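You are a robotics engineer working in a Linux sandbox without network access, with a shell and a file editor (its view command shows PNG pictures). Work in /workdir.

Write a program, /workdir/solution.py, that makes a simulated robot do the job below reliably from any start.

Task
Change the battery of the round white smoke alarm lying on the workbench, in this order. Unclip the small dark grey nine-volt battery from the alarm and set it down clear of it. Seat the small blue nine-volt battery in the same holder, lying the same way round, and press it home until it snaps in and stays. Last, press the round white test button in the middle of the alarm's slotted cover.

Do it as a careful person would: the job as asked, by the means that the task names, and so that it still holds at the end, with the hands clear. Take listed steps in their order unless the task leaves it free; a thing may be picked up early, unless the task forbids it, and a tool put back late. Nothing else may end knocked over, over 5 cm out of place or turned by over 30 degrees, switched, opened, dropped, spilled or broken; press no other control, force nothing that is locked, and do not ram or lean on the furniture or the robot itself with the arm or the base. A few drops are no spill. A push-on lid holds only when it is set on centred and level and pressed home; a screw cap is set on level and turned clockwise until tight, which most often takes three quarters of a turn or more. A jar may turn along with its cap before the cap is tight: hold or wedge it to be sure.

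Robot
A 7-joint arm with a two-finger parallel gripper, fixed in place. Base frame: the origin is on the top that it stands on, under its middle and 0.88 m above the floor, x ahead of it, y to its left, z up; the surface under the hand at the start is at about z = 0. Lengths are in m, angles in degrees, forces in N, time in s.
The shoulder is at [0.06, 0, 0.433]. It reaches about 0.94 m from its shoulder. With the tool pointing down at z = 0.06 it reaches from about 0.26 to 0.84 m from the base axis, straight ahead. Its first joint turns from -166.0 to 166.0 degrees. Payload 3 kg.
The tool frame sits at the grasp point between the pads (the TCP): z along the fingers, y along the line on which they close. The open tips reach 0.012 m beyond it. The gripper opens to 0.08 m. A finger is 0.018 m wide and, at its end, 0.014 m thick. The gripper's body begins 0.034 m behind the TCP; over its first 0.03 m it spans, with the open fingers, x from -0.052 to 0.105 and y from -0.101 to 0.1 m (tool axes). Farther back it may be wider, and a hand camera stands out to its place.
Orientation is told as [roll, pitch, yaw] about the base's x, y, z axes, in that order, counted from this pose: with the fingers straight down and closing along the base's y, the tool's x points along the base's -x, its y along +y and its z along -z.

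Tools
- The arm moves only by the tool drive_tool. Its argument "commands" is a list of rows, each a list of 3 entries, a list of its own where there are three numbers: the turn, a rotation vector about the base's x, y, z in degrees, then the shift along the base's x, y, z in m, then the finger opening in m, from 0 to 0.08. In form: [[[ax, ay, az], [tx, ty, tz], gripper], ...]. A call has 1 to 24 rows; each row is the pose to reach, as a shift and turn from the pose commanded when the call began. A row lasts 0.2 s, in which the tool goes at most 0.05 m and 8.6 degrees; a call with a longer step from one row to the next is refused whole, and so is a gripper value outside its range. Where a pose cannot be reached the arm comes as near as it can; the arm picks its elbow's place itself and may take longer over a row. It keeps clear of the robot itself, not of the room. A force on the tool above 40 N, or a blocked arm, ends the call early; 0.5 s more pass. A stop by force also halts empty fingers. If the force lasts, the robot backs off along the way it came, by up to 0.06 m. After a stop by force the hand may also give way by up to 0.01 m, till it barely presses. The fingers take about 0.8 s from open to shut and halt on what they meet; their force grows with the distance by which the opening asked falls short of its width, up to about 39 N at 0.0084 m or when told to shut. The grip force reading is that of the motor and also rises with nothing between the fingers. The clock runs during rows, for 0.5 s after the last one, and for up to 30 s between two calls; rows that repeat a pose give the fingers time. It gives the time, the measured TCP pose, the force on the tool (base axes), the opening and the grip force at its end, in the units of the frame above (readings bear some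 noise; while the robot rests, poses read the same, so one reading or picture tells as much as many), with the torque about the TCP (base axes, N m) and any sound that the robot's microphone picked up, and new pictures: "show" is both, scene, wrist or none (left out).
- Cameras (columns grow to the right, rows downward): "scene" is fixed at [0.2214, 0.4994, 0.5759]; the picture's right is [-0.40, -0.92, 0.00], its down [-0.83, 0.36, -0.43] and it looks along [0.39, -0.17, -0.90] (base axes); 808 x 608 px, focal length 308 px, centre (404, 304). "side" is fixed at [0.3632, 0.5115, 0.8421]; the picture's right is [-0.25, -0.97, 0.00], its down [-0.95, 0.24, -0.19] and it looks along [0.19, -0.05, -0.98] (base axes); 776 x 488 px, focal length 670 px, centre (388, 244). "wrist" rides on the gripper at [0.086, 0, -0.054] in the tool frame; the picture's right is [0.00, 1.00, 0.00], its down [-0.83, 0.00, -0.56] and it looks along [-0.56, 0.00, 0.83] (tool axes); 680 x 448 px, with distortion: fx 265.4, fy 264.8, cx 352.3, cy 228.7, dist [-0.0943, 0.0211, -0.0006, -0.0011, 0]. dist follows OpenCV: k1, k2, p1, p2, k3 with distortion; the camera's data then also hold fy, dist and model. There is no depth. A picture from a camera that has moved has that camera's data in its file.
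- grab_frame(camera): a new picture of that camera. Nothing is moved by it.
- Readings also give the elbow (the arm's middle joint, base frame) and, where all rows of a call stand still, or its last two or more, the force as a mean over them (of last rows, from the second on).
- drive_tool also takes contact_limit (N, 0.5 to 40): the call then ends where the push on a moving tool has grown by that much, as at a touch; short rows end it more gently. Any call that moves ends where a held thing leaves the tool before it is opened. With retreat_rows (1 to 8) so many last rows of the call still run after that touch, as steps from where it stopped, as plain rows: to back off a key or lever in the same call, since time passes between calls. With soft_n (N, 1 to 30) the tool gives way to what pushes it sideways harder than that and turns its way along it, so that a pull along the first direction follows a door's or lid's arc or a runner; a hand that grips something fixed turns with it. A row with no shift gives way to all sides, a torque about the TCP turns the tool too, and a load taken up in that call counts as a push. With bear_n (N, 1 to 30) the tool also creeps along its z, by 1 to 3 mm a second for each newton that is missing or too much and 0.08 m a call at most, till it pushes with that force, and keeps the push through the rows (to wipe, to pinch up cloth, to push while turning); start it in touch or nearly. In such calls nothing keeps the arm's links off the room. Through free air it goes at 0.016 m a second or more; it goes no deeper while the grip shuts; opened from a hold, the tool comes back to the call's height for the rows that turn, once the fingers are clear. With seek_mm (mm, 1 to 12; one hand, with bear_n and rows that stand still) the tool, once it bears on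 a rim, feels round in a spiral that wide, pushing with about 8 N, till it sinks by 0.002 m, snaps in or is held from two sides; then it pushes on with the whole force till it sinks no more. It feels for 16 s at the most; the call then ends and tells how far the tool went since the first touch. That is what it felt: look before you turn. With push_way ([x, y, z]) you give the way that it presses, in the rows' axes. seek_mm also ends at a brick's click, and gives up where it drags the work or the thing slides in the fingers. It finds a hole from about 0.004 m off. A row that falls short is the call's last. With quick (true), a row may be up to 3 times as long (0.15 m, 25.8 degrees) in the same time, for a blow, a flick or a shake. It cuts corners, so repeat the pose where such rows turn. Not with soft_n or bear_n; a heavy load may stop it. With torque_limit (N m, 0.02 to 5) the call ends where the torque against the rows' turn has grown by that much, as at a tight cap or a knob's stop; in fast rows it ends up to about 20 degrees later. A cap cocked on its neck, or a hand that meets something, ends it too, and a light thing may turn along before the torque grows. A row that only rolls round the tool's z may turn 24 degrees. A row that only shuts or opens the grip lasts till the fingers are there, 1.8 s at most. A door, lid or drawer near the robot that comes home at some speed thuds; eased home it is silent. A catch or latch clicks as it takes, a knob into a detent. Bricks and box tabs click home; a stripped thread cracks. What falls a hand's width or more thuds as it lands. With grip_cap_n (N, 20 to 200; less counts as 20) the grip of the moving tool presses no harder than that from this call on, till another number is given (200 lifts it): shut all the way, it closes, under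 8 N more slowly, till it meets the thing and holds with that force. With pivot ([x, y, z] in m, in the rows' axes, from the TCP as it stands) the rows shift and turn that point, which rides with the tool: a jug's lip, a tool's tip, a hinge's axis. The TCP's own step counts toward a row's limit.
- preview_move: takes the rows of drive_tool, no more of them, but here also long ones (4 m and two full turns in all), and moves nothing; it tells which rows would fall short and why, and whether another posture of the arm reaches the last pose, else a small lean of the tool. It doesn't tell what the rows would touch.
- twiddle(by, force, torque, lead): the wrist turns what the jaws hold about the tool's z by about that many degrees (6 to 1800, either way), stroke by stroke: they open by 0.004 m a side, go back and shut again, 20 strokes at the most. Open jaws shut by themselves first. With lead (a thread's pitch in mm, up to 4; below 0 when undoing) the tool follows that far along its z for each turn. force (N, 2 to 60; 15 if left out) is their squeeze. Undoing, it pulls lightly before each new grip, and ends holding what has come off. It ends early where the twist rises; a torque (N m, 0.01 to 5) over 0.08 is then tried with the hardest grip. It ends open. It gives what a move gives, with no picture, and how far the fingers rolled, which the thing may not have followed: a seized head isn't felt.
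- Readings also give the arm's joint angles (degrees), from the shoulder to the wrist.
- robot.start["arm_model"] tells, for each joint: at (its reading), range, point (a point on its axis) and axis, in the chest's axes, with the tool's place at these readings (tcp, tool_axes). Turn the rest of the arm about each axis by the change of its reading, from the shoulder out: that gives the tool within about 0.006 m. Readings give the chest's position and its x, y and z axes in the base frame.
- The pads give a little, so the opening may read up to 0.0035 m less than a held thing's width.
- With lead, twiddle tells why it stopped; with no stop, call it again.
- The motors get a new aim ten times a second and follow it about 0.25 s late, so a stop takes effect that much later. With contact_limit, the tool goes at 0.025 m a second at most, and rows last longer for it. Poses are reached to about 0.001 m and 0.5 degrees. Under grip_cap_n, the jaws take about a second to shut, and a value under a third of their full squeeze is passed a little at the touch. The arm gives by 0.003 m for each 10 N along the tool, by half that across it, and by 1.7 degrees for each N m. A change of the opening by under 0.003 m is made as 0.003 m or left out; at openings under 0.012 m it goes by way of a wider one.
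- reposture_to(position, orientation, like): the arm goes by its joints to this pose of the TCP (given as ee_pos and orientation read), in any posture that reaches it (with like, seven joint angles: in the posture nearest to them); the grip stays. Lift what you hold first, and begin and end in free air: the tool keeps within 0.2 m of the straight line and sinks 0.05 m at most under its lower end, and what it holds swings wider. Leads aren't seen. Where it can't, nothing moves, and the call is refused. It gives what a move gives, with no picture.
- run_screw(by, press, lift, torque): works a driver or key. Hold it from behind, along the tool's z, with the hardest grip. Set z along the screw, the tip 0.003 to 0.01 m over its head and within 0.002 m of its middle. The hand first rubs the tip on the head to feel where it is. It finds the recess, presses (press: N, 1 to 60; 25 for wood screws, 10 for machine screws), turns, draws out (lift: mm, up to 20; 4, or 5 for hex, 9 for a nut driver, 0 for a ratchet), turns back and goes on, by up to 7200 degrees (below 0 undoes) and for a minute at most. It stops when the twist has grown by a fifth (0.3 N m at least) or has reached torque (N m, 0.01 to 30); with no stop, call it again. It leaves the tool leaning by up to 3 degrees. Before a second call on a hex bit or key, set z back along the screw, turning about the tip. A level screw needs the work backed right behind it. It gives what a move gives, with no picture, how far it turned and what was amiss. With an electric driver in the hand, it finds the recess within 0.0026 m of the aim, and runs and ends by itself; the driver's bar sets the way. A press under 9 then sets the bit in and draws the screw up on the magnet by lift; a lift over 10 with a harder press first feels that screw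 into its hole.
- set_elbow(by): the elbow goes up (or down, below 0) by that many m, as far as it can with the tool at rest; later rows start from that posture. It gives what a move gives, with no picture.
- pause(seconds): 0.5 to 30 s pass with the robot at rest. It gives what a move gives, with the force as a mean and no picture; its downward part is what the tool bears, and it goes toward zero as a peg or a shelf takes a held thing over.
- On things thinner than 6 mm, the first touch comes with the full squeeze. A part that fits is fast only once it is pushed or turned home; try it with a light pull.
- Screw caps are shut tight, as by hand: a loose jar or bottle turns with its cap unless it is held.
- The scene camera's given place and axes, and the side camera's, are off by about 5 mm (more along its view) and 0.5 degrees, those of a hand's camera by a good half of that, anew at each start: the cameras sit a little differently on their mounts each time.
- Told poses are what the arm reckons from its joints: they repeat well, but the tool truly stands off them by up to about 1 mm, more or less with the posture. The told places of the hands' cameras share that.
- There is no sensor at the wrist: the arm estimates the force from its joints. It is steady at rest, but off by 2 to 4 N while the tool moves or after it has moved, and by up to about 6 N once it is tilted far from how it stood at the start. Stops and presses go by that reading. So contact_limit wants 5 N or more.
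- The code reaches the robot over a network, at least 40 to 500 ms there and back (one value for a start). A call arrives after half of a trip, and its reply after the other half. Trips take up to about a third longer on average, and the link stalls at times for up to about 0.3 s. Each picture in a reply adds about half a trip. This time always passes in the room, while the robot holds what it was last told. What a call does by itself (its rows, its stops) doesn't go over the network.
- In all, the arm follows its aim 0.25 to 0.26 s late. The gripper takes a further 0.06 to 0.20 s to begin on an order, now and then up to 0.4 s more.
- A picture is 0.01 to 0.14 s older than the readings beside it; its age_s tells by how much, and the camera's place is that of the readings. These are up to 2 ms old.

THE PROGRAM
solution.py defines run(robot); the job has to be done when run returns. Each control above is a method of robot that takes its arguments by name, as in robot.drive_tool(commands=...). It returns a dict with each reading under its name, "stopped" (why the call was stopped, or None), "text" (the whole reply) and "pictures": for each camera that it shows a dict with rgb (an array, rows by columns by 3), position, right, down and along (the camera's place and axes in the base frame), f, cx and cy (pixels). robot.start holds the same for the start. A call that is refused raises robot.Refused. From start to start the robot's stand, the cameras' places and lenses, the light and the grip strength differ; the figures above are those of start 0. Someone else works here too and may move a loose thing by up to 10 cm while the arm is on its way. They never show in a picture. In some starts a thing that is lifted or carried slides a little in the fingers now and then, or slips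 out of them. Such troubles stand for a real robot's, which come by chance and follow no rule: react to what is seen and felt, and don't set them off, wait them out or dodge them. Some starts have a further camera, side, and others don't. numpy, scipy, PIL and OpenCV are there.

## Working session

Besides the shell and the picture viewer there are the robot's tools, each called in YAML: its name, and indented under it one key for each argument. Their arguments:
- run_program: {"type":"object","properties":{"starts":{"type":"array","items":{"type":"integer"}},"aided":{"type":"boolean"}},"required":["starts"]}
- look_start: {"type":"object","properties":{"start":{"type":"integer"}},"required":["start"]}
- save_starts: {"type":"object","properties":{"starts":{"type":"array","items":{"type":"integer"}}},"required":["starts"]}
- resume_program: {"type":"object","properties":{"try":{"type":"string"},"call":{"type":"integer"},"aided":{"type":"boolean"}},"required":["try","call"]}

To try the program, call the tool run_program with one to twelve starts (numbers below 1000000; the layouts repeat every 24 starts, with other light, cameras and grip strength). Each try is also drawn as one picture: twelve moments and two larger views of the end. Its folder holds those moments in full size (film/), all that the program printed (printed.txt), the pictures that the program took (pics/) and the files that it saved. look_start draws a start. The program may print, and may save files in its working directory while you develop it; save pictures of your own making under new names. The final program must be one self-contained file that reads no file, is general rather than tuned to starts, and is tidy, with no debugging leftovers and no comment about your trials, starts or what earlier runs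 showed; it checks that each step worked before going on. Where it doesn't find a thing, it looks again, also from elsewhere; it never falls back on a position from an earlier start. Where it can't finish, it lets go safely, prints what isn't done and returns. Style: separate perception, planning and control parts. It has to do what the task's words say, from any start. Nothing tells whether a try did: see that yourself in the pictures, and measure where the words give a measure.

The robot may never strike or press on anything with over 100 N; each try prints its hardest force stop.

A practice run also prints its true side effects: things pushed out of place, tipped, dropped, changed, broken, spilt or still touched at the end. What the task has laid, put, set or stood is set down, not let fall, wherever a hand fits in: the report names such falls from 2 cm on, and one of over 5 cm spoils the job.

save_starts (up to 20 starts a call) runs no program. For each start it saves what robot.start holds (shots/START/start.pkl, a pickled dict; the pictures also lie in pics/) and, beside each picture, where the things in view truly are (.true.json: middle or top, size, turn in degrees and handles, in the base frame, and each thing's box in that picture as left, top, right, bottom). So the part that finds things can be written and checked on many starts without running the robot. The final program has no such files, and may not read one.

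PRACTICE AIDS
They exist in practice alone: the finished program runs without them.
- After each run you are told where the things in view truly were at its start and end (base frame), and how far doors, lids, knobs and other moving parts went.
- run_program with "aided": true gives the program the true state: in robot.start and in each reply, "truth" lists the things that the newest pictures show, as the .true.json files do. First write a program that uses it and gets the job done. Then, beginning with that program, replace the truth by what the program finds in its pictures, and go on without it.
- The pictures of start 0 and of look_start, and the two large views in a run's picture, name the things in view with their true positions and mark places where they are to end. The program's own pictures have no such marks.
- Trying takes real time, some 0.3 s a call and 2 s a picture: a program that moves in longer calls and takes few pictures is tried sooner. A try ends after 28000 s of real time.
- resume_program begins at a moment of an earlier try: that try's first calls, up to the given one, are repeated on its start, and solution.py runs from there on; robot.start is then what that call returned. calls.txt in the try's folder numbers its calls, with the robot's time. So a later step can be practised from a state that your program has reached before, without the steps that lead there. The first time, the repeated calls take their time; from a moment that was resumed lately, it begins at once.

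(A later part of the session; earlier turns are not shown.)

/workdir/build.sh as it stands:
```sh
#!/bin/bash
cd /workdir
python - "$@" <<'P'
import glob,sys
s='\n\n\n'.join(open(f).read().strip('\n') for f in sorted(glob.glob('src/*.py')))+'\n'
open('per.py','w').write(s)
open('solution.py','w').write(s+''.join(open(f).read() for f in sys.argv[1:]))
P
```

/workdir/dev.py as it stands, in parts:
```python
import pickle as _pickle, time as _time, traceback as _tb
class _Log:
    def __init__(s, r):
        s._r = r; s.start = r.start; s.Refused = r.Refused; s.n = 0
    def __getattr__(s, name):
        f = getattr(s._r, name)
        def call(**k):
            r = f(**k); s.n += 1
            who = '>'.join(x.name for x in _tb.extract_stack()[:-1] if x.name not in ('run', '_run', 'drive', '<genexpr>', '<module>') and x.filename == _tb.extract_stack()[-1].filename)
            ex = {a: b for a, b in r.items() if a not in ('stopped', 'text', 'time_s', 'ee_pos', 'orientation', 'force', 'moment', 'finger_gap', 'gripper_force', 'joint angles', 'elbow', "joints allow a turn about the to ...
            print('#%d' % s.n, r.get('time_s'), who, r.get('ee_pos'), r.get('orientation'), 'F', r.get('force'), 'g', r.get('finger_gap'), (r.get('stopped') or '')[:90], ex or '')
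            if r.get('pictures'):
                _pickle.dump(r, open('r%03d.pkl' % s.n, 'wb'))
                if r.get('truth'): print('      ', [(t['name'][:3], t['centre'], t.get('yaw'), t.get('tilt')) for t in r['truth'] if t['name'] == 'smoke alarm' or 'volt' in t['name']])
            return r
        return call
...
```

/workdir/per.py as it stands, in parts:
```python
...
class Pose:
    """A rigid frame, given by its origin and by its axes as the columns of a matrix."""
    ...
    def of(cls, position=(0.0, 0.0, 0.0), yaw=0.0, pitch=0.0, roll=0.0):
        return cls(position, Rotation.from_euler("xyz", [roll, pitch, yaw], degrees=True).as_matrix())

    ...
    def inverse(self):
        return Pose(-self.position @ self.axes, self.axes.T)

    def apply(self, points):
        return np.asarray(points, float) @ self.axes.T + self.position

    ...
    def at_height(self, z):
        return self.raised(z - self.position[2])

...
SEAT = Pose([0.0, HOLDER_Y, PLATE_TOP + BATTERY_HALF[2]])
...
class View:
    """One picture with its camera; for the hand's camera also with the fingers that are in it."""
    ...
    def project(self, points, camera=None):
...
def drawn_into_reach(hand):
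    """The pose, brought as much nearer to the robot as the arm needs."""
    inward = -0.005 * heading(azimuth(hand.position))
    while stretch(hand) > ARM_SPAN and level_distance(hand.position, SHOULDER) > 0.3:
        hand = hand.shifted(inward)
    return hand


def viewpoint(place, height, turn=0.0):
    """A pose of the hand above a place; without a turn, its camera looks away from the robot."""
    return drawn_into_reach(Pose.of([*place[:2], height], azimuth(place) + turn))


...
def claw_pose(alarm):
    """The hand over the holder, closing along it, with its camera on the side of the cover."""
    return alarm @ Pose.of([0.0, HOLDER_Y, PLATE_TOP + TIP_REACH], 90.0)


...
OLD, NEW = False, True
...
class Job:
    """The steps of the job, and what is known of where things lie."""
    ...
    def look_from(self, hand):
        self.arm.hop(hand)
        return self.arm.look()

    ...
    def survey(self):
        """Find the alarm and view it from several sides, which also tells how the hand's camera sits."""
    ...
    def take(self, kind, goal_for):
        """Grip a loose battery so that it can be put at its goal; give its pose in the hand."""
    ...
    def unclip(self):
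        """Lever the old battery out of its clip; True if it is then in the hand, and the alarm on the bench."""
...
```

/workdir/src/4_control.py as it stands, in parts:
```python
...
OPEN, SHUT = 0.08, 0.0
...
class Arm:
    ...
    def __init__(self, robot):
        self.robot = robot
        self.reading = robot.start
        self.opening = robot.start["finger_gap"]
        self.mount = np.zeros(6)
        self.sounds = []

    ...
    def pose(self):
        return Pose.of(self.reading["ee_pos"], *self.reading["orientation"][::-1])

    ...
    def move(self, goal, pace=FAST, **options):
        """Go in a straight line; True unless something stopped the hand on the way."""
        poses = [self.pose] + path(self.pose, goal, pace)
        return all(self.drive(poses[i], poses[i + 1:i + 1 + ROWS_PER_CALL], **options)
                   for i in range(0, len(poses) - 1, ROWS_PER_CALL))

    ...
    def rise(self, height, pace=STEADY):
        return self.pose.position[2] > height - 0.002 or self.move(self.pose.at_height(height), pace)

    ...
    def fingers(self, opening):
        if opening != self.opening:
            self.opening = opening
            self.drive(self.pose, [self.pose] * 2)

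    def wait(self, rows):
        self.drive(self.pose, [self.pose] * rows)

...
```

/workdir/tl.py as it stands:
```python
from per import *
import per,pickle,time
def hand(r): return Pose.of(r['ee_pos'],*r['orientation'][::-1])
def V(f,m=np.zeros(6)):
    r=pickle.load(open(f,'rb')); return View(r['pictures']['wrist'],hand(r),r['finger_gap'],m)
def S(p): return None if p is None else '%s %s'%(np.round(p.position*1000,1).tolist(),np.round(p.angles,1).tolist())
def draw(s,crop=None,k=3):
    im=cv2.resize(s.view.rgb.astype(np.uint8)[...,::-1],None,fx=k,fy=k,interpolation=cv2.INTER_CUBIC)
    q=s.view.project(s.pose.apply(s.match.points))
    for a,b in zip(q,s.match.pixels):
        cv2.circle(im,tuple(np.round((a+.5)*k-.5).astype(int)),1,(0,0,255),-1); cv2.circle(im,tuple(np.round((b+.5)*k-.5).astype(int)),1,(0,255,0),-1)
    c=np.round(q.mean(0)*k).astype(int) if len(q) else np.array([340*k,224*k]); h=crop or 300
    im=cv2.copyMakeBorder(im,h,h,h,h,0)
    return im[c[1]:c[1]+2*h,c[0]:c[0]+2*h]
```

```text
       [('smo', [0.498, 0.543, 0.017], -136.0, 0), ('new', [0.517, 0.525, 0.031], -136.0, 0), ('old', [0.402, 0.445, 0.009], -136.0, 0)]
#78 112.3 test_alarm>move [0.4814, 0.5607, 0.0749] [-0.2, -0.2, -45.8] F [0.4, -0.7, 1.5] g 0.0  
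#79 113.3 test_alarm>press>settle>move [0.4807, 0.5615, 0.0555] [0.0, 0.3, -46.3] F [0.0, -0.9, 0.2] g 0.0  
#80 114.0 test_alarm>press>settle>move [0.4808, 0.5618, 0.0567] [-0.2, -0.2, -45.7] F [-0.1, -0.9, 0.0] g 0.0  
#81 116.1 test_alarm>press>touch>move [0.4811, 0.5623, 0.0489] [-0.2, -0.1, -45.8] F [0.0, -1.0, 1.5] g 0.0 stopped in row 6: the force on the tool changed by as much as was asked; the commanded pos {'heard': 'click'}
#82 117.8 test_alarm [0.4812, 0.5621, 0.0485] [-0.1, -0.1, -45.7] F [-1.8, 0.2, 4.0] g 0.0  
#83 119.4 test_alarm>move [0.4817, 0.5613, 0.076] [-0.2, -0.1, -45.8] F [-0.6, -1.0, -0.5] g 0.0  
#84 121.2 withdraw>rise>move [0.481, 0.5619, 0.1802] [0.0, -0.1, -45.8] F [0.2, -0.3, 0.7] g 0.0  
#85 122.8 withdraw>fingers [0.4812, 0.5619, 0.1802] [0.0, -0.1, -45.8] F [0.0, -0.3, 0.6] g 0.08

start 8: the program ran to its end; ended at 1 s after 2 calls; force stops 0; side effects: none; picture: runs/013_start8/film.png
truly, at the start (base frame, m): smoke alarm middle [0.467, 0.509, 0.017], turned -135.0 degrees; smoke alarm test key middle [0.448, 0.527, 0.036], slid to -0.0 (shut 0.0, open 0.002); hanging cleat middle [0.382, 0.141, 0.019], turned -132.0 degrees; cordless drill chuck middle [0.449, -0.05, 0.19], turned to 0.0 degrees (shut 0.0, open 360.0); cup hinge middle [0.558, 0.113, 0.01], turned -105.0 degrees; old nine volt battery middle [0.485, 0.491, 0.031], turned -135.0 degrees; cordless drill trigger middle [0.489, -0.069, 0.145], slid to -0.0 (shut 0.0, open 0.008); cordless drill middle [0.529, -0.087, 0.141], turned 155.0 degrees; battery pack middle [0.717, 0.307, 0.031], turned -135.0 degrees; battery pack middle [0.518, -0.082, 0.031], turned 155.0 degrees
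truly, at the end (base frame, m): smoke alarm middle [0.467, 0.509, 0.017], turned -135.0 degrees; smoke alarm test key middle [0.448, 0.527, 0.036], slid to -0.0 (shut 0.0, open 0.002); hanging cleat middle [0.382, 0.141, 0.019], turned -132.0 degrees; cordless drill chuck middle [0.449, -0.05, 0.19], turned to 0.0 degrees (shut 0.0, open 360.0); cup hinge middle [0.558, 0.113, 0.01], turned -105.0 degrees; old nine volt battery middle [0.485, 0.491, 0.031], turned -135.0 degrees; cordless drill trigger middle [0.489, -0.069, 0.145], slid to -0.0 (shut 0.0, open 0.008); cordless drill middle [0.529, -0.087, 0.141], turned 155.0 degrees; battery pack middle [0.717, 0.307, 0.031], turned -135.0 degrees; battery pack middle [0.518, -0.082, 0.031], turned 155.0 degrees
truly, parts that move: smoke alarm test key slides from 0 (shut) to 2 (open) mm: -0 at the start, -0 to -0 on the way, -0 at the end; cordless drill chuck turns from 0 (shut) to 360 (open) degrees: 0 at the start, 0 to 0 on the way, 0 at the end; cordless drill trigger slides from 0 (shut) to 8 (open) mm: -0 at the start, -0 to -0 on the way, -0 at the end
Stopped because 0.0801 is not a number from 0 to 0.08. Not done: finding the alarm, taking the old battery out, seating the new battery, pressing the test button.
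#1 1.3 withdraw>fingers [0.4129, 0.2544, 0.2565] [0.0, 0.1, 0.0] F [0.0, -0.1, 0.0] g 0.0801

start 9: the program ran to its end; ended at 120 s after 85 calls; force stops 0; side effects: none; picture: runs/013_start9/film.png
truly, at the start (base frame, m): smoke alarm middle [0.502, 0.544, 0.017], turned -135.0 degrees; smoke alarm test key middle [0.484, 0.563, 0.036], slid to -0.0 (shut 0.0, open 0.002); cordless drill chuck middle [0.484, -0.015, 0.19], turned to 0.0 degrees (shut 0.0, open 360.0); cordless drill direction switch middle [0.55, -0.039, 0.226], slid to -0.0 (shut 0.0, open 0.013); cordless drill trigger middle [0.524, -0.033, 0.145], slid to -0.0 (shut 0.0, open 0.008); cordless drill middle [0.564, -0.052, 0.141], turned 155.0 degrees; hanging cleat middle [0.417, 0.177, 0.019], turned -132.0 degrees; cup hinge middle [0.593, 0.148, 0.01], turned -105.0 degrees; battery pack middle [0.553, -0.047, 0.031], turned 155.0 degrees; cup hinge middle [0.759, 0.011, 0.01], turned -35.0 degrees
truly, at the end (base frame, m): smoke alarm middle [0.5, 0.543, 0.017], turned -136.0 degrees; smoke alarm test key middle [0.482, 0.561, 0.036], slid to -0.0 (shut 0.0, open 0.002); new nine volt battery middle [0.519, 0.525, 0.031], turned -136.0 degrees; old nine volt battery middle [0.39, 0.433, 0.009], turned -136.0 degrees; safety goggles middle [0.714, 0.785, 0.037], turned -115.0 degrees; outlet tester middle [0.799, 0.615, 0.011], turned -135.0 degrees; battery pack middle [0.752, 0.342, 0.031], turned -135.0 degrees; hanging cleat middle [0.417, 0.177, 0.019], turned -132.0 degrees
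truly, parts that move: smoke alarm test key slides from 0 (shut) to 2 (open) mm: -0 at the start, -0 to 2 on the way, -0 at the end; cordless drill chuck turns from 0 (shut) to 360 (open) degrees: 0 at the start, 0 to 0 on the way, 0 at the end; cordless drill direction switch slides from 0 (shut) to 13 (open) mm: -0 at the start, -0 to -0 on the way, -0 at the end; cordless drill trigger slides from 0 (shut) to 8 (open) mm: -0 at the start, -0 to -0 on the way, -0 at the end
-135.0, 0), ('old', [0.39, 0.433, 0.009], -136.0, 0)]
laid [-0.0007  0.0002  0.001 ] [ 0.     -0.     -0.0894]
#66 96.7 seat_new>press>fingers [0.52, 0.5245, 0.0751] [0.0, 0.0, -45.9] F [1.1, -0.8, -0.9] g 0.0  
#67 97.5 seat_new>press>settle>move [0.5207, 0.5254, 0.0594] [0.0, 0.1, -45.9] F [-0.8, -0.5, 0.0] g 0.0  
#68 99.2 seat_new>press>touch>move [0.5207, 0.5251, 0.0527] [0.0, 0.0, -45.9] F [-0.4, -1.5, 1.9] g 0.0 stopped in row 6: the force on the tool changed by as much as was asked; the commanded pos 
#69 100.1 seat_new>press [0.5209, 0.5254, 0.0526] [0.0, 0.0, -45.9] F [-0.9, -2.1, 5.0] g 0.0  
#70 101.1 seat_new>press [0.521, 0.5261, 0.0527] [0.2, 0.0, -45.9] F [-0.2, -2.7, 8.1] g 0.0  
#71 102.1 seat_new>press [0.5211, 0.5261, 0.0526] [0.0, -0.1, -45.9] F [-1.6, -2.4, 11.3] g 0.0  
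#72 103.0 seat_new>press [0.5211, 0.5261, 0.0526] [0.1, -0.1, -45.9] F [-0.3, -2.1, 14.0] g 0.0  
#73 104.0 seat_new>press [0.5211, 0.5259, 0.0524] [0.1, 0.2, -45.9] F [0.2, -1.7, 16.5] g 0.0  
#74 104.9 seat_new>press [0.5209, 0.5254, 0.0515] [0.1, 0.1, -45.9] F [-0.2, -0.8, 18.8] g 0.0  {'heard': 'snap'}
#75 106.7 seat_new>move [0.5187, 0.5223, 0.0758] [-0.4, -0.1, -45.9] F [-0.6, -0.7, -1.2] g 0.0  
#76 107.4 test_alarm>hover>look_from>hop>move [0.5197, 0.5241, 0.0746] [-0.2, 0.1, -45.9] F [-0.2, -2.5, 0.1] g 0.0  
#77 108.2 test_alarm>hover>look_from>look [0.5197, 0.5243, 0.0749] [0.0, 0.1, -45.9] F [0.1, -2.0, -0.1] g 0.0  
       [('smo', [0.501, 0.542, 0.017], -136.0, 0), ('new', [0.519, 0.524, 0.031], -136.0, 0), ('old', [0.39, 0.433, 0.009], -136.0, 0)]
#78 109.4 test_alarm>move [0.482, 0.5619, 0.0742] [0.0, 0.0, -45.9] F [0.3, -1.3, 0.0] g 0.0  
#79 110.2 test_alarm>press>settle>move [0.4838, 0.5615, 0.0562] [-0.1, 0.1, -45.9] F [-0.1, -0.5, 1.1] g 0.0  
#80 110.9 test_alarm>press>settle>move [0.4828, 0.5617, 0.0566] [0.0, 0.1, -46.4] F [0.2, -0.2, 0.4] g 0.0  
#81 112.9 test_alarm>press>touch>move [0.4835, 0.5619, 0.0485] [0.0, 0.1, -46.4] F [-1.6, -1.0, 1.7] g 0.0 stopped in row 6: the force on the tool changed by as much as was asked; the commanded pos {'heard': 'click'}
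#82 114.7 test_alarm [0.4834, 0.5614, 0.0478] [0.0, 0.1, -46.4] F [-1.9, -1.4, 4.6] g 0.0  
#83 116.5 test_alarm>move [0.4828, 0.5616, 0.0757] [0.0, 0.1, -46.4] F [-0.6, -0.1, -1.3] g 0.0  
#84 118.2 withdraw>rise>move [0.4831, 0.5613, 0.1797] [0.0, 0.1, -46.4] F [-0.7, 0.2, -1.2] g 0.0  
#85 120.0 withdraw>fingers [0.4832, 0.5614, 0.1798] [0.0, 0.1, -46.4] F [-0.6, 0.2, -0.9] g 0.0799

start 10: the program ran to its end; ended at 160 s after 84 calls; force stops 0; side effects: none; picture: runs/013_start10/film.png
truly, at the start (base frame, m): smoke alarm middle [0.467, 0.509, 0.017], turned -135.0 degrees; smoke alarm test key middle [0.448, 0.527, 0.036], slid to -0.0 (shut 0.0, open 0.002); cordless drill chuck middle [0.449, -0.05, 0.19], turned to 0.0 degrees (shut 0.0, open 360.0); cordless drill direction switch middle [0.515, -0.074, 0.226], slid to -0.0 (shut 0.0, open 0.013); cordless drill trigger middle [0.489, -0.069, 0.145], slid to -0.0 (shut 0.0, open 0.008); cordless drill middle [0.529, -0.087, 0.141], turned 155.0 degrees; hanging cleat middle [0.382, 0.141, 0.019], turned -132.0 degrees; cup hinge middle [0.558, 0.113, 0.01], turned -105.0 degrees; battery pack middle [0.518, -0.082, 0.031], turned 155.0 degrees; cup hinge middle [0.724, -0.024, 0.01], turned -35.0 degrees; battery charger plug middle [0.868, -0.034, 0.195], turned -135.0 degrees; battery pack middle [0.717, 0.307, 0.031], turned -135.0 degrees; spanner middle [0.689, -0.173, 0.589], turned 123.0 degrees
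truly, at the end (base frame, m): smoke alarm middle [0.466, 0.509, 0.017], turned -135.0 degrees; smoke alarm test key middle [0.448, 0.527, 0.036], slid to -0.0 (shut 0.0, open 0.002); new nine volt battery middle [0.485, 0.491, 0.031], turned -134.0 degrees; old nine volt battery middle [0.355, 0.397, 0.009], turned -134.0 degrees; safety goggles middle [0.679, 0.75, 0.037], turned -115.0 degrees; outlet tester middle [0.764, 0.58, 0.011], turned -135.0 degrees; battery pack middle [0.717, 0.307, 0.031], turned -135.0 degrees; hanging cleat middle [0.382, 0.141, 0.019], turned -132.0 degrees
truly, parts that move: smoke alarm test key slides from 0 (shut) to 2 (open) mm: -0 at the start, -0 to 2 on the way, -0 at the end; cordless drill chuck turns from 0 (shut) to 360 (open) degrees: 0 at the start, 0 to 0 on the way, 0 at the end; cordless drill direction switch slides from 0 (shut) to 13 (open) mm: -0 at the start, -0 to -0 on the way, -0 at the end; cordless drill trigger slides from 0 (shut) to 8 (open) mm: -0 at the start, -0 to -0 on the way, -0 at the end
d', [0.355, 0.397, 0.009], -134.0, 0)]
laid [-0.0005 -0.0002  0.001 ] [ 0.    -0.    -0.201]
#65 127.1 seat_new>press>fingers [0.4845, 0.491, 0.0743] [0.5, 8.3, -44.2] F [-1.1, -1.3, -1.3] g 0.0  
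#66 128.6 seat_new>press>settle>move [0.4855, 0.4929, 0.0605] [-0.2, 0.2, -44.4] F [-0.7, -1.4, 1.1] g 0.0  
#67 129.8 seat_new>press>settle>move [0.4841, 0.4932, 0.0584] [0.1, -0.3, -44.4] F [0.0, -1.2, 0.5] g 0.0  
#68 131.9 seat_new>press>touch>move [0.484, 0.4939, 0.0531] [0.1, -0.2, -44.3] F [-0.8, 1.1, 0.1] g 0.0 stopped in row 6: the force on the tool changed by as much as was asked; the commanded pos 
#69 133.3 seat_new>press [0.4854, 0.4927, 0.053] [-0.1, 0.2, -44.3] F [-1.1, 0.7, 2.9] g 0.0  
#70 134.8 seat_new>press [0.485, 0.4931, 0.053] [0.4, -0.3, -44.4] F [-0.5, -0.3, 8.0] g 0.0  
#71 136.3 seat_new>press [0.4851, 0.4935, 0.0527] [-0.1, 0.0, -44.4] F [-0.9, -2.6, 12.6] g 0.0  
#72 137.7 seat_new>press [0.4852, 0.4936, 0.0526] [-0.1, 0.0, -44.4] F [-1.8, -2.3, 16.5] g 0.0  
#73 139.2 seat_new>press [0.4853, 0.4933, 0.0517] [0.0, 0.0, -44.4] F [-2.5, -2.3, 16.9] g 0.0  {'heard': 'snap'}
#74 141.6 seat_new>move [0.4837, 0.4912, 0.0783] [-0.3, 0.0, -44.3] F [1.7, -0.6, -0.6] g 0.0  
#75 142.8 test_alarm>hover>look_from>hop>move [0.4839, 0.4929, 0.0747] [0.0, 0.2, -44.9] F [-0.6, -0.8, 1.7] g 0.0  
#76 144.1 test_alarm>hover>look_from>look [0.484, 0.493, 0.0749] [0.1, 0.2, -44.9] F [-0.6, -0.8, 1.6] g 0.0  
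       [('smo', [0.466, 0.509, 0.017], -135.0, 0), ('new', [0.485, 0.491, 0.031], -134.0, 0), ('old', [0.355, 0.397, 0.009], -134.0, 0)]
#77 146.0 test_alarm>move [0.4483, 0.5272, 0.0743] [0.1, 0.1, -44.9] F [-0.2, 1.5, -0.4] g 0.0  
#78 147.3 test_alarm>press>settle>move [0.4479, 0.5279, 0.057] [0.1, 0.2, -44.4] F [0.8, -0.2, -1.2] g 0.0  
#79 148.5 test_alarm>press>settle>move [0.4481, 0.5278, 0.0548] [-0.4, 0.0, -44.4] F [-0.3, 0.7, -1.3] g 0.0  
#80 150.7 test_alarm>press>touch>move [0.4487, 0.5275, 0.049] [-0.3, 0.0, -44.4] F [-1.1, 2.3, 1.5] g 0.0 stopped in row 6: the force on the tool changed by as much as was asked; the commanded pos {'heard': 'click'}
#81 152.9 test_alarm [0.449, 0.5276, 0.0481] [-0.3, 0.0, -44.4] F [-1.2, 1.4, 3.0] g 0.0  
#82 155.1 test_alarm>move [0.4482, 0.5276, 0.0769] [-0.3, -0.1, -44.3] F [0.1, -0.8, -1.4] g 0.0  
#83 157.3 withdraw>rise>move [0.4481, 0.5272, 0.1796] [-0.3, -0.1, -44.4] F [-1.7, -0.3, -1.6] g 0.0  
#84 159.4 withdraw>fingers [0.4482, 0.5273, 0.1795] [-0.3, 0.0, -44.4] F [-1.6, -0.3, -1.6] g 0.0796

start 11: the program ran to its end; ended at 1 s after 2 calls; force stops 0; side effects: none; picture: runs/013_start11/film.png
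truly, at the start (base frame, m): smoke alarm middle [0.502, 0.544, 0.017], turned -135.0 degrees; smoke alarm test key middle [0.484, 0.563, 0.036], slid to -0.0 (shut 0.0, open 0.002); hanging cleat middle [0.417, 0.177, 0.019], turned -132.0 degrees; old nine volt battery middle [0.521, 0.526, 0.031], turned -135.0 degrees; cordless drill chuck middle [0.484, -0.015, 0.19], turned to 0.0 degrees (shut 0.0, open 360.0); cup hinge middle [0.593, 0.148, 0.01], turned -105.0 degrees; cordless drill direction switch middle [0.55, -0.039, 0.226], slid to -0.0 (shut 0.0, open 0.013); cordless drill trigger middle [0.524, -0.033, 0.145], slid to -0.0 (shut 0.0, open 0.008); battery pack middle [0.752, 0.342, 0.031], turned -135.0 degrees; cordless drill middle [0.564, -0.052, 0.141], turned 155.0 degrees
truly, at the end (base frame, m): smoke alarm middle [0.502, 0.544, 0.017], turned -135.0 degrees; smoke alarm test key middle [0.484, 0.563, 0.036], slid to -0.0 (shut 0.0, open 0.002); hanging cleat middle [0.417, 0.177, 0.019], turned -132.0 degrees; old nine volt battery middle [0.521, 0.526, 0.031], turned -135.0 degrees; cordless drill chuck middle [0.484, -0.015, 0.19], turned to 0.0 degrees (shut 0.0, open 360.0); cup hinge middle [0.593, 0.148, 0.01], turned -105.0 degrees; cordless drill direction switch middle [0.55, -0.039, 0.226], slid to -0.0 (shut 0.0, open 0.013); cordless drill trigger middle [0.524, -0.033, 0.145], slid to -0.0 (shut 0.0, open 0.008); battery pack middle [0.752, 0.342, 0.031], turned -135.0 degrees; cordless drill middle [0.564, -0.052, 0.141], turned 155.0 degrees
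truly, parts that move: smoke alarm test key slides from 0 (shut) to 2 (open) mm: -0 at the start, -0 to -0 on the way, -0 at the end; cordless drill chuck turns from 0 (shut) to 360 (open) degrees: 0 at the start, 0 to 0 on the way, 0 at the end; cordless drill direction switch slides from 0 (shut) to 13 (open) mm: -0 at the start, -0 to -0 on the way, -0 at the end; cordless drill trigger slides from 0 (shut) to 8 (open) mm: -0 at the start, -0 to -0 on the way, -0 at the end
Stopped because 0.0801 is not a number from 0 to 0.08. Not done: finding the alarm, taking the old battery out, seating the new battery, pressing the test button.
#1 1.1 withdraw>fingers [0.4589, 0.3209, 0.3102] [0.0, 0.0, 0.0] F [0.1, -0.2, -0.1] g 0.0801

start 12: the program ran to its end; ended at 1 s after 2 calls; force stops 0; side effects: none; picture: runs/013_start12/film.png
truly, at the start (base frame, m): smoke alarm middle [0.467, 0.509, 0.017], turned -135.0 degrees; smoke alarm test key middle [0.448, 0.527, 0.036], slid to -0.0 (shut 0.0, open 0.002); cordless drill chuck middle [0.449, -0.05, 0.19], turned to 0.0 degrees (shut 0.0, open 360.0); hanging cleat middle [0.382, 0.141, 0.019], turned -132.0 degrees; cup hinge middle [0.558, 0.113, 0.01], turned -105.0 degrees; cordless drill trigger middle [0.489, -0.069, 0.145], slid to -0.0 (shut 0.0, open 0.008); cordless drill middle [0.529, -0.087, 0.141], turned 155.0 degrees; battery pack middle [0.518, -0.082, 0.031], turned 155.0 degrees; battery pack middle [0.717, 0.307, 0.031], turned -135.0 degrees; old nine volt battery middle [0.485, 0.491, 0.031], turned -135.0 degrees; cup hinge middle [0.724, -0.024, 0.01], turned -35.0 degrees
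truly, at the end (base frame, m): smoke alarm middle [0.467, 0.509, 0.017], turned -135.0 degrees; smoke alarm test key middle [0.448, 0.527, 0.036], slid to -0.0 (shut 0.0, open 0.002); cordless drill chuck middle [0.449, -0.05, 0.19], turned to 0.0 degrees (shut 0.0, open 360.0); hanging cleat middle [0.382, 0.141, 0.019], turned -132.0 degrees; cup hinge middle [0.558, 0.113, 0.01], turned -105.0 degrees; cordless drill trigger middle [0.489, -0.069, 0.145], slid to -0.0 (shut 0.0, open 0.008); cordless drill middle [0.529, -0.087, 0.141], turned 155.0 degrees; battery pack middle [0.518, -0.082, 0.031], turned 155.0 degrees; battery pack middle [0.717, 0.307, 0.031], turned -135.0 degrees; old nine volt battery middle [0.485, 0.491, 0.031], turned -135.0 degrees; cup hinge middle [0.724, -0.024, 0.01], turned -35.0 degrees
truly, parts that move: smoke alarm test key slides from 0 (shut) to 2 (open) mm: -0 at the start, -0 to -0 on the way, -0 at the end; cordless drill chuck turns from 0 (shut) to 360 (open) degrees: 0 at the start, 0 to 0 on the way, 0 at the end; cordless drill trigger slides from 0 (shut) to 8 (open) mm: -0 at the start, -0 to -0 on the way, -0 at the end
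Stopped because 0.0802 is not a number from 0 to 0.08. Not done: finding the alarm, taking the old battery out, seating the new battery, pressing the test button.
#1 1.1 withdraw>fingers [0.4543, 0.1699, 0.2398] [0.0, 0.0, 0.0] F [0.0, 0.0, 0.0] g 0.0802
```

```bash
cd /workdir && grep -h "^calibrated\|^lead\|^held" runs/013_start*/printed.txt | cut -c1-100 | sort | awk '{print}' | head -50; sed -n '/^#33/,/^#38/p' runs/013_start5/printed.txt | cut -c1-200; python - <<'E'
import pickle,numpy as np,cv2
ims=[]
for f in '013_start2/r038 013_start5/r058'.split():
    r=pickle.load(open(f'runs/{f}.pkl','rb')); ims.append(r['pictures']['wrist']['rgb'][...,::-1])
cv2.imwrite('v/m.png',np.hstack(ims))
E
```

```text
calibrated [ 0.01  2.96  0.76  0.2  -0.19 -0.07] 0.1606509909383442
calibrated [ 0.22  1.12 -5.4   0.04 -0.03 -0.02] 0.14109359586057538
calibrated [ 2.93  1.16 -1.57 -0.26  0.04 -0.01] 0.13087709183586654
calibrated [-0.37  4.05 -2.74 -0.05  0.01  0.02] 0.1507040216827527
calibrated [-0.62 -0.64  1.71  0.06  0.35  0.13] 0.13537993659712644
calibrated [-0.67  0.28  1.58 -0.15  0.22  0.14] 0.35836990131366225
calibrated [-1.11 -0.34  1.36 -0.02  0.07  0.07] 0.13685370608903583
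calibrated [-2.49  0.14  1.    0.05  0.08  0.12] 0.15053132046712878
held [ 0.      0.     -0.0005] [  -0.1359   -0.1264 -135.1639]
held [ 0.0001 -0.0001  0.    ] [  -0.127    -0.2084 -135.8522]
held [ 0.0003 -0.0002  0.    ] [  -0.3304   -0.0428 -136.0159]
held [ 0.0004  0.0004 -0.0022] [   0.9246    0.0631 -136.3381]
held [ 0.0006 -0.0001 -0.0005] [  -1.4747   -0.4719 -135.802 ]
held [ 0.0015  0.0009 -0.0007] [  -1.9598   -0.404  -134.7548]
held [-0.0001  0.0001 -0.0002] [  -0.0425    0.1956 -136.0221]
held [-0.001  -0.0005 -0.0004] [  -1.8275   -0.2765 -136.5323]
held [-0.0011 -0.0012 -0.0004] [  -1.7352   -0.1381 -137.1457]
held [0.     0.0005 0.0002] [  -0.0563   -0.083  -137.2198]
held [0.0001 0.0001 0.0002] [  -0.2093    0.0647 -135.0618]
held [0.0022 0.0003 0.0001] [  -1.1371    0.3345 -135.16  ]
lead 0.52388364
lead 0.5337814
lead 0.6128707
lead 0.6583604
lead 0.6650579
lead 0.6727907
lead 0.6746014
lead 0.676163
#33 61.3 remove_old>rise>move [0.4846, 0.4895, 0.0472] [0.0, -0.1, -45.1] F [-0.1, 1.1, 0.0] g 0.0443  
#34 63.9 remove_old>set_down>move [0.3673, 0.4091, 0.0471] [0.2, -0.1, -45.6] F [-0.6, 0.3, 0.1] g 0.0439  
#35 65.3 remove_old>set_down>move [0.3691, 0.4096, 0.0247] [0.0, 0.1, -46.1] F [-2.1, -6.1, 12.9] g 0.0439  
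#36 66.8 remove_old>set_down>touch>move [0.3692, 0.41, 0.0248] [-0.1, 0.3, -46.1] F [-0.8, -1.6, 1.5] g 0.0439 stopped in row 3: the force on the tool changed by as much as was asked; the commanded po
#37 68.3 remove_old>set_down>let_go>fingers [0.3687, 0.4091, 0.0248] [-0.1, 0.3, -46.1] F [0.2, -1.3, -0.6] g 0.0598  
#38 69.7 remove_old>set_down>let_go>move [0.3688, 0.4091, 0.0598] [0.0, 0.3, -46.1] F [-0.1, 0.5, -1.0] g 0.0598  
```

View /workdir/v/m.png

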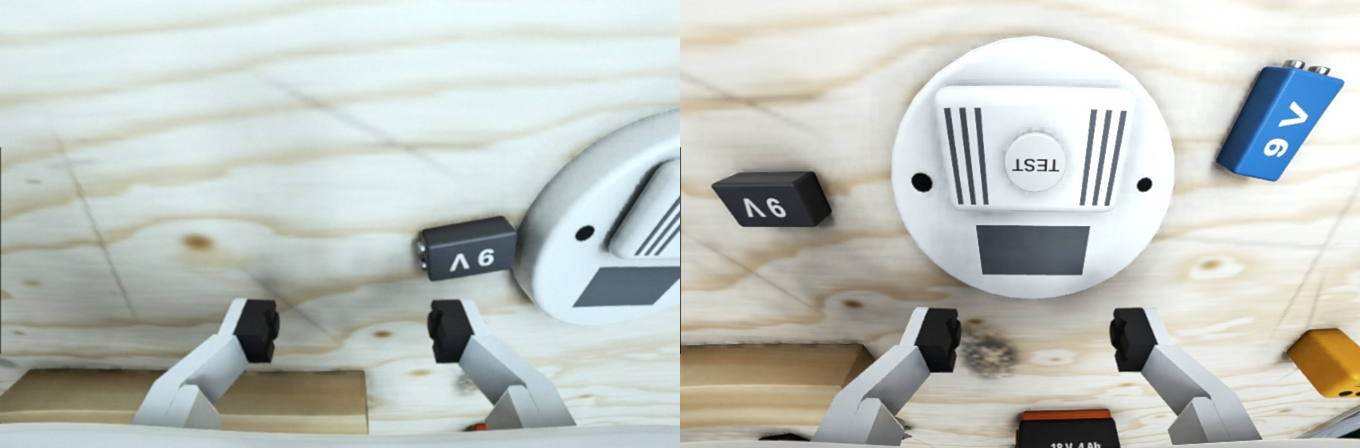

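```bash
cd /workdir && python - <<'E'
p='src/4_control.py'; s=open(p).read()
s=s.replace('self.opening = robot.start["finger_gap"]','self.opening = OPEN')
open(p,'w').write(s)
p='dev.py'; s=open(p).read()
s=s.replace("class _Log:","""import builtins as _b
_logf = open('log.txt', 'w') if __name__ != 'per' else None
def print(*a):
    _b.print(*a, file=_logf, flush=True)
    if str(a[0]).startswith(('Stopped', '!')): _b.print(*a)
class _Log:""")
open(p,'w').write(s)
E
cat > exp_drop.py <<'E'

def _run(robot):
    k = [0.402,0.3646,0.3925,0.3657,0.1191,0.0788,0.2591,0.03,0.4129,0.4692,0.4769,0.4589].index(robot.start['ee_pos'][0])
    O = {0:(0.067,0.026,0,0),1:(0.0,0.067,0,0),3:(0.025,0.035,30,0),4:(0,0.002,0,0),6:(0.15,0.02,0,62),7:(0.058,0.035,45,0),8:(0.062,0.02,0,0),9:(0.02,-0.026,0,0)}[k]
    B = {0:(-0.066,0.0,-90,0),1:(-0.064,0.02,0,0),3:(-0.03,-0.02,-60,0),4:(-0.055,0.045,-45,25),6:(0,0.003,0,0),7:(0.0,0.1,0,-62),8:(-0.02,0.03,-90,0),9:(-0.01,0.068,0,25)}[k]
    job = Job(robot); arm = job.arm
    job.survey(); assert job.unclip()
    def drop(held, x, y, yaw, roll):
        goal = job.alarm @ Pose.of([x, y, 0.056], yaw, 0, 0)
        hand = goal @ held.inverse()
        arm.rise(0.065)
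        arm.move(drawn_into_reach(Pose.of(hand.position, arm.pose.yaw)))
        arm.move(drawn_into_reach(Pose.of(hand.position, hand.yaw)))
        if abs(roll) > 50:
            hand = Pose.of(hand.position, hand.yaw, 55); hand = hand.at_height(0.035)
            if roll < 0: hand = Pose.of(hand.position, hand.yaw, -30).at_height(0.06)
        else:
            hand = hand @ Pose.of(pitch=-roll)
        arm.move(hand); arm.fingers(0.07); arm.wait(3); arm.rise(0.1)
    drop(claw_pose(Pose()).inverse() @ SEAT, *O)
    drop(job.take(NEW, lambda: job.alarm @ Pose.of([-0.02,0.16,0.06])), *B)
    out = []
    def snap(hand):
        v = job.look_from(hand); out.append(arm.reading)
    for turn in (-90, 0, 90): snap(viewpoint(job.alarm.position, 0.14, turn))
    T = {t['name']: t for r in out for t in r['truth']}
    for n in ('old', 'new'):
        t = T[n + ' nine volt battery']; print('!', n, job.alarm.inverse().apply(t['centre']), t['yaw'], t['tilt'])
        for turn in (90, 0, -90): snap(viewpoint(np.array(t['centre']), 0.09, turn))
    _pickle.dump((out, arm.mount, T), open('set.pkl', 'wb'))
E
./build.sh dev.py exp_drop.py
```

```text
(no output)
```

run_program:
  starts: [0,1,3,4,6,7,8,9]
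  aided: true

```text
start 0: the program ran to its end; ended at 143 s after 86 calls; force stops 0; side effects: new battery tipped; picture: runs/014_start0/film.png
truly, at the start (base frame, m): smoke alarm middle [0.537, 0.509, 0.017], turned -135.0 degrees; smoke alarm test key middle [0.519, 0.528, 0.036], slid to -0.0 (shut 0.0, open 0.002); old nine volt battery middle [0.556, 0.491, 0.031], turned -135.0 degrees; hanging cleat middle [0.453, 0.141, 0.019], turned -132.0 degrees; new nine volt battery middle [0.594, 0.622, 0.009], turned 135.0 degrees; cup hinge middle [0.629, 0.113, 0.01], turned -105.0 degrees
truly, at the end (base frame, m): smoke alarm middle [0.536, 0.509, 0.017], turned -136.0 degrees; smoke alarm test key middle [0.518, 0.528, 0.036], slid to -0.0 (shut 0.0, open 0.002); new nine volt battery middle [0.612, 0.592, 0.009], turned 153.0 degrees; old nine volt battery middle [0.491, 0.43, 0.023], turned -87.0 degrees; safety goggles middle [0.749, 0.75, 0.037], turned -115.0 degrees; outlet tester middle [0.834, 0.58, 0.011], turned -135.0 degrees; battery pack middle [0.788, 0.307, 0.031], turned -135.0 degrees
truly, parts that move: smoke alarm test key slides from 0 (shut) to 2 (open) mm: -0 at the start, -0 to -0 on the way, -0 at the end
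! old [0.0859 0.0262 0.023 ] -87.0 90
! new [-0.1135 -0.0071  0.009 ] 153.0 180

start 1: the program ran to its end; ended at 132 s after 86 calls; force stops 0; side effects: new battery tipped; picture: runs/014_start1/film.png
truly, at the start (base frame, m): smoke alarm middle [0.502, 0.544, 0.017], turned -135.0 degrees; smoke alarm test key middle [0.484, 0.563, 0.036], slid to -0.0 (shut 0.0, open 0.002); hanging cleat middle [0.417, 0.177, 0.019], turned -132.0 degrees; old nine volt battery middle [0.521, 0.526, 0.031], turned -135.0 degrees; cup hinge middle [0.593, 0.148, 0.01], turned -105.0 degrees; cordless drill chuck middle [0.484, -0.015, 0.19], turned to 0.0 degrees (shut 0.0, open 360.0); new nine volt battery middle [0.559, 0.657, 0.009], turned 135.0 degrees; cordless drill trigger middle [0.524, -0.033, 0.145], slid to -0.0 (shut 0.0, open 0.008); battery pack middle [0.752, 0.342, 0.031], turned -135.0 degrees
truly, at the end (base frame, m): smoke alarm middle [0.501, 0.542, 0.017], turned -136.0 degrees; smoke alarm test key middle [0.483, 0.561, 0.036], slid to -0.0 (shut 0.0, open 0.002); new nine volt battery middle [0.578, 0.587, 0.023], turned 97.0 degrees; old nine volt battery middle [0.569, 0.473, 0.009], turned -119.0 degrees; outlet tester middle [0.799, 0.615, 0.011], turned -135.0 degrees; safety goggles middle [0.714, 0.785, 0.037], turned -115.0 degrees; battery pack middle [0.752, 0.342, 0.031], turned -135.0 degrees; cup hinge middle [0.593, 0.148, 0.01], turned -105.0 degrees; hanging cleat middle [0.417, 0.177, 0.019], turned -132.0 degrees
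truly, parts that move: smoke alarm test key slides from 0 (shut) to 2 (open) mm: -0 at the start, -0 to -0 on the way, -0 at the end; cordless drill chuck turns from 0 (shut) to 360 (open) degrees: 0 at the start, 0 to 0 on the way, 0 at the end; cordless drill trigger slides from 0 (shut) to 8 (open) mm: -0 at the start, -0 to -0 on the way, -0 at the end
! old [-0.0021  0.0967  0.009 ] -119.0 180
! new [-0.0871  0.0201  0.023 ] 97.0 90

start 3: the program ran to its end; ended at 130 s after 85 calls; force stops 0; side effects: none; picture: runs/014_start3/film.png
truly, at the start (base frame, m): smoke alarm middle [0.537, 0.509, 0.017], turned -135.0 degrees; smoke alarm test key middle [0.519, 0.527, 0.036], slid to -0.0 (shut 0.0, open 0.002); hanging cleat middle [0.453, 0.141, 0.019], turned -132.0 degrees; cordless drill chuck middle [0.519, -0.05, 0.19], turned to 0.0 degrees (shut 0.0, open 360.0); cordless drill trigger middle [0.56, -0.069, 0.145], slid to -0.0 (shut 0.0, open 0.008); cordless drill direction switch middle [0.586, -0.074, 0.226], slid to -0.0 (shut 0.0, open 0.013); cup hinge middle [0.629, 0.113, 0.01], turned -105.0 degrees; old nine volt battery middle [0.556, 0.491, 0.031], turned -135.0 degrees; cordless drill middle [0.599, -0.087, 0.141], turned 155.0 degrees; battery pack middle [0.589, -0.082, 0.031], turned 155.0 degrees
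truly, at the end (base frame, m): smoke alarm middle [0.537, 0.508, 0.017], turned -135.0 degrees; smoke alarm test key middle [0.518, 0.527, 0.036], slid to -0.0 (shut 0.0, open 0.002); new nine volt battery middle [0.544, 0.547, 0.043], turned 168.0 degrees; old nine volt battery middle [0.54, 0.468, 0.031], turned -99.0 degrees; safety goggles middle [0.75, 0.75, 0.037], turned -115.0 degrees; outlet tester middle [0.834, 0.58, 0.011], turned -135.0 degrees; battery pack middle [0.788, 0.307, 0.031], turned -135.0 degrees; hanging cleat middle [0.453, 0.141, 0.019], turned -132.0 degrees; cup hinge middle [0.629, 0.113, 0.01], turned -105.0 degrees
truly, parts that move: smoke alarm test key slides from 0 (shut) to 2 (open) mm: -0 at the start, -0 to -0 on the way, -0 at the end; cordless drill chuck turns from 0 (shut) to 360 (open) degrees: 0 at the start, 0 to 0 on the way, 0 at the end; cordless drill trigger slides from 0 (shut) to 8 (open) mm: -0 at the start, -0 to -0 on the way, -0 at the end; cordless drill direction switch slides from 0 (shut) to 13 (open) mm: -0 at the start, -0 to -0 on the way, -0 at the end
! old [0.0262 0.0296 0.031 ] -99.0 0
! new [-0.0325 -0.0235  0.043 ] 168.0 0

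start 4: the program ran to its end; ended at 147 s after 86 calls; force stops 0; side effects: new battery tipped; picture: runs/014_start4/film.png
truly, at the start (base frame, m): smoke alarm middle [0.502, 0.544, 0.017], turned -135.0 degrees; smoke alarm test key middle [0.484, 0.563, 0.036], slid to -0.0 (shut 0.0, open 0.002); hanging cleat middle [0.417, 0.177, 0.019], turned -132.0 degrees
truly, at the end (base frame, m): smoke alarm middle [0.5, 0.543, 0.017], turned -136.0 degrees; smoke alarm test key middle [0.482, 0.562, 0.036], slid to -0.0 (shut 0.0, open 0.002); new nine volt battery middle [0.587, 0.552, 0.023], turned 13.0 degrees; old nine volt battery middle [0.528, 0.513, 0.031], turned -136.0 degrees; outlet tester middle [0.799, 0.615, 0.011], turned -135.0 degrees; safety goggles middle [0.714, 0.785, 0.037], turned -115.0 degrees; battery pack middle [0.752, 0.342, 0.031], turned -135.0 degrees; cup hinge middle [0.593, 0.148, 0.01], turned -105.0 degrees; hanging cleat middle [0.417, 0.177, 0.019], turned -132.0 degrees
truly, parts that move: smoke alarm test key slides from 0 (shut) to 2 (open) mm: -0 at the start, -0 to -0 on the way, -0 at the end
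! old [0.0011 0.0419 0.031 ] -136.0 180
! new [-0.0682  0.056   0.023 ] 13.0 90

start 6: the program ran to its end; ended at 127 s after 87 calls; force stops 0; side effects: none; picture: runs/014_start6/film.png
truly, at the start (base frame, m): smoke alarm middle [0.537, 0.509, 0.017], turned -135.0 degrees; smoke alarm test key middle [0.519, 0.528, 0.036], slid to -0.0 (shut 0.0, open 0.002); old nine volt battery middle [0.556, 0.491, 0.031], turned -135.0 degrees; hanging cleat middle [0.453, 0.141, 0.019], turned -132.0 degrees
truly, at the end (base frame, m): smoke alarm middle [0.537, 0.509, 0.017], turned -137.0 degrees; smoke alarm test key middle [0.519, 0.528, 0.036], slid to -0.0 (shut 0.0, open 0.002); new nine volt battery middle [0.543, 0.502, 0.036], turned -137.0 degrees; old nine volt battery middle [0.431, 0.403, 0.009], turned -137.0 degrees; outlet tester middle [0.834, 0.58, 0.011], turned -135.0 degrees; battery pack middle [0.788, 0.307, 0.031], turned -135.0 degrees; safety goggles middle [0.749, 0.75, 0.037], turned -115.0 degrees; hanging cleat middle [0.453, 0.141, 0.019], turned -132.0 degrees; cup hinge middle [0.629, 0.113, 0.01], turned -105.0 degrees
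truly, parts that move: smoke alarm test key slides from 0 (shut) to 2 (open) mm: -0 at the start, -0 to -0 on the way, -0 at the end
! old [0.1502 0.0052 0.009 ] -137.0 0
! new [0.0008 0.0104 0.036 ] -137.0 35

start 7: the program ran to its end; ended at 126 s after 85 calls; force stops 0; side effects: none; picture: runs/014_start7/film.png
truly, at the start (base frame, m): smoke alarm middle [0.502, 0.544, 0.017], turned -135.0 degrees; smoke alarm test key middle [0.484, 0.563, 0.036], slid to -0.0 (shut 0.0, open 0.002)
truly, at the end (base frame, m): smoke alarm middle [0.501, 0.543, 0.017], turned -135.0 degrees; smoke alarm test key middle [0.483, 0.562, 0.036], slid to -0.0 (shut 0.0, open 0.002); new nine volt battery middle [0.588, 0.458, 0.009], turned -135.0 degrees; old nine volt battery middle [0.47, 0.432, 0.009], turned 70.0 degrees; battery pack middle [0.752, 0.342, 0.031], turned -135.0 degrees; outlet tester middle [0.799, 0.615, 0.011], turned -135.0 degrees; cup hinge middle [0.593, 0.148, 0.01], turned -105.0 degrees; hanging cleat middle [0.417, 0.177, 0.019], turned -132.0 degrees; safety goggles middle [0.714, 0.785, 0.037], turned -115.0 degrees
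truly, parts that move: smoke alarm test key slides from 0 (shut) to 2 (open) mm: -0 at the start, -0 to -0 on the way, -0 at the end
! old [0.1021 0.0555 0.009 ] 70.0 180
! new [0.0005 0.1209 0.009 ] -135.0 0

start 8: the program ran to its end; ended at 138 s after 87 calls; force stops 0; side effects: none; picture: runs/014_start8/film.png
truly, at the start (base frame, m): smoke alarm middle [0.467, 0.509, 0.017], turned -135.0 degrees; smoke alarm test key middle [0.448, 0.527, 0.036], slid to -0.0 (shut 0.0, open 0.002); hanging cleat middle [0.382, 0.141, 0.019], turned -132.0 degrees; cordless drill chuck middle [0.449, -0.05, 0.19], turned to 0.0 degrees (shut 0.0, open 360.0); cup hinge middle [0.558, 0.113, 0.01], turned -105.0 degrees; old nine volt battery middle [0.485, 0.491, 0.031], turned -135.0 degrees; cordless drill trigger middle [0.489, -0.069, 0.145], slid to -0.0 (shut 0.0, open 0.008); cordless drill middle [0.529, -0.087, 0.141], turned 155.0 degrees; battery pack middle [0.717, 0.307, 0.031], turned -135.0 degrees; battery pack middle [0.518, -0.082, 0.031], turned 155.0 degrees
truly, at the end (base frame, m): smoke alarm middle [0.467, 0.511, 0.017], turned -135.0 degrees; smoke alarm test key middle [0.448, 0.529, 0.036], slid to -0.0 (shut 0.0, open 0.002); new nine volt battery middle [0.501, 0.507, 0.031], turned 134.0 degrees; old nine volt battery middle [0.422, 0.43, 0.023], turned -148.0 degrees; outlet tester middle [0.764, 0.58, 0.011], turned -135.0 degrees; battery pack middle [0.717, 0.307, 0.031], turned -135.0 degrees; safety goggles middle [0.679, 0.75, 0.037], turned -115.0 degrees; hanging cleat middle [0.382, 0.141, 0.019], turned -132.0 degrees; cup hinge middle [0.558, 0.113, 0.01], turned -105.0 degrees
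truly, parts that move: smoke alarm test key slides from 0 (shut) to 2 (open) mm: -0 at the start, -0 to -0 on the way, -0 at the end; cordless drill chuck turns from 0 (shut) to 360 (open) degrees: 0 at the start, 0 to 0 on the way, 0 at the end; cordless drill trigger slides from 0 (shut) to 8 (open) mm: -0 at the start, -0 to -0 on the way, -0 at the end
! old [0.0888 0.0255 0.023 ] -148.0 90
! new [-0.0215  0.0265  0.031 ] 134.0 0

start 9: the program ran to its end; ended at 122 s after 86 calls; force stops 0; side effects: none; picture: runs/014_start9/film.png
truly, at the start (base frame, m): smoke alarm middle [0.502, 0.544, 0.017], turned -135.0 degrees; smoke alarm test key middle [0.484, 0.563, 0.036], slid to -0.0 (shut 0.0, open 0.002); cordless drill chuck middle [0.484, -0.015, 0.19], turned to 0.0 degrees (shut 0.0, open 360.0); cordless drill direction switch middle [0.55, -0.039, 0.226], slid to -0.0 (shut 0.0, open 0.013); cordless drill trigger middle [0.524, -0.033, 0.145], slid to -0.0 (shut 0.0, open 0.008); cordless drill middle [0.564, -0.052, 0.141], turned 155.0 degrees; hanging cleat middle [0.417, 0.177, 0.019], turned -132.0 degrees; cup hinge middle [0.593, 0.148, 0.01], turned -105.0 degrees; battery pack middle [0.553, -0.047, 0.031], turned 155.0 degrees; cup hinge middle [0.759, 0.011, 0.01], turned -35.0 degrees
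truly, at the end (base frame, m): smoke alarm middle [0.501, 0.545, 0.017], turned -135.0 degrees; smoke alarm test key middle [0.483, 0.564, 0.036], slid to -0.0 (shut 0.0, open 0.002); new nine volt battery middle [0.579, 0.48, 0.009], turned -108.0 degrees; old nine volt battery middle [0.466, 0.546, 0.044], turned -144.0 degrees; battery pack middle [0.752, 0.342, 0.031], turned -135.0 degrees; outlet tester middle [0.799, 0.615, 0.011], turned -135.0 degrees; safety goggles middle [0.714, 0.785, 0.037], turned -115.0 degrees; cup hinge middle [0.593, 0.148, 0.01], turned -105.0 degrees; hanging cleat middle [0.417, 0.177, 0.019], turned -132.0 degrees
truly, parts that move: smoke alarm test key slides from 0 (shut) to 2 (open) mm: -0 at the start, -0 to -0 on the way, -0 at the end; cordless drill chuck turns from 0 (shut) to 360 (open) degrees: 0 at the start, 0 to 0 on the way, 0 at the end; cordless drill direction switch slides from 0 (shut) to 13 (open) mm: -0 at the start, -0 to -0 on the way, -0 at the end; cordless drill trigger slides from 0 (shut) to 8 (open) mm: -0 at the start, -0 to -0 on the way, -0 at the end
! old [ 0.0252 -0.0259  0.044 ] -144.0 9
! new [-0.0098  0.1002  0.009 ] -108.0 0
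```

```bash
cd /workdir && cat > t8.py <<'E'
from tl import *
ims=[]
for k in (0,1,3,4,6,7,8,9):
    out,m,T=pickle.load(open(f'runs/014_start{k}/set.pkl','rb'))
    for i,n in ((3,'old'),(6,'new')):
        r=out[i]; v=View(r['pictures']['wrist'],hand(r),r['finger_gap'],m)
        c=np.round(v.project(np.array(T[n+' nine volt battery']['centre']))).astype(int)
        im=cv2.copyMakeBorder(r['pictures']['wrist']['rgb'][...,::-1],200,200,200,200,0)[c[1]+100:c[1]+300,c[0]+100:c[0]+300]
        ims.append(cv2.putText(cv2.resize(im,(300,300),interpolation=cv2.INTER_CUBIC),f'{k} {n}',(3,18),0,0.6,(0,0,255),2))
cv2.imwrite('v/m.png',np.vstack([np.hstack(ims[i:i+4]) for i in range(0,16,4)]))
E
python t8.py
```

```text
(no output)
```

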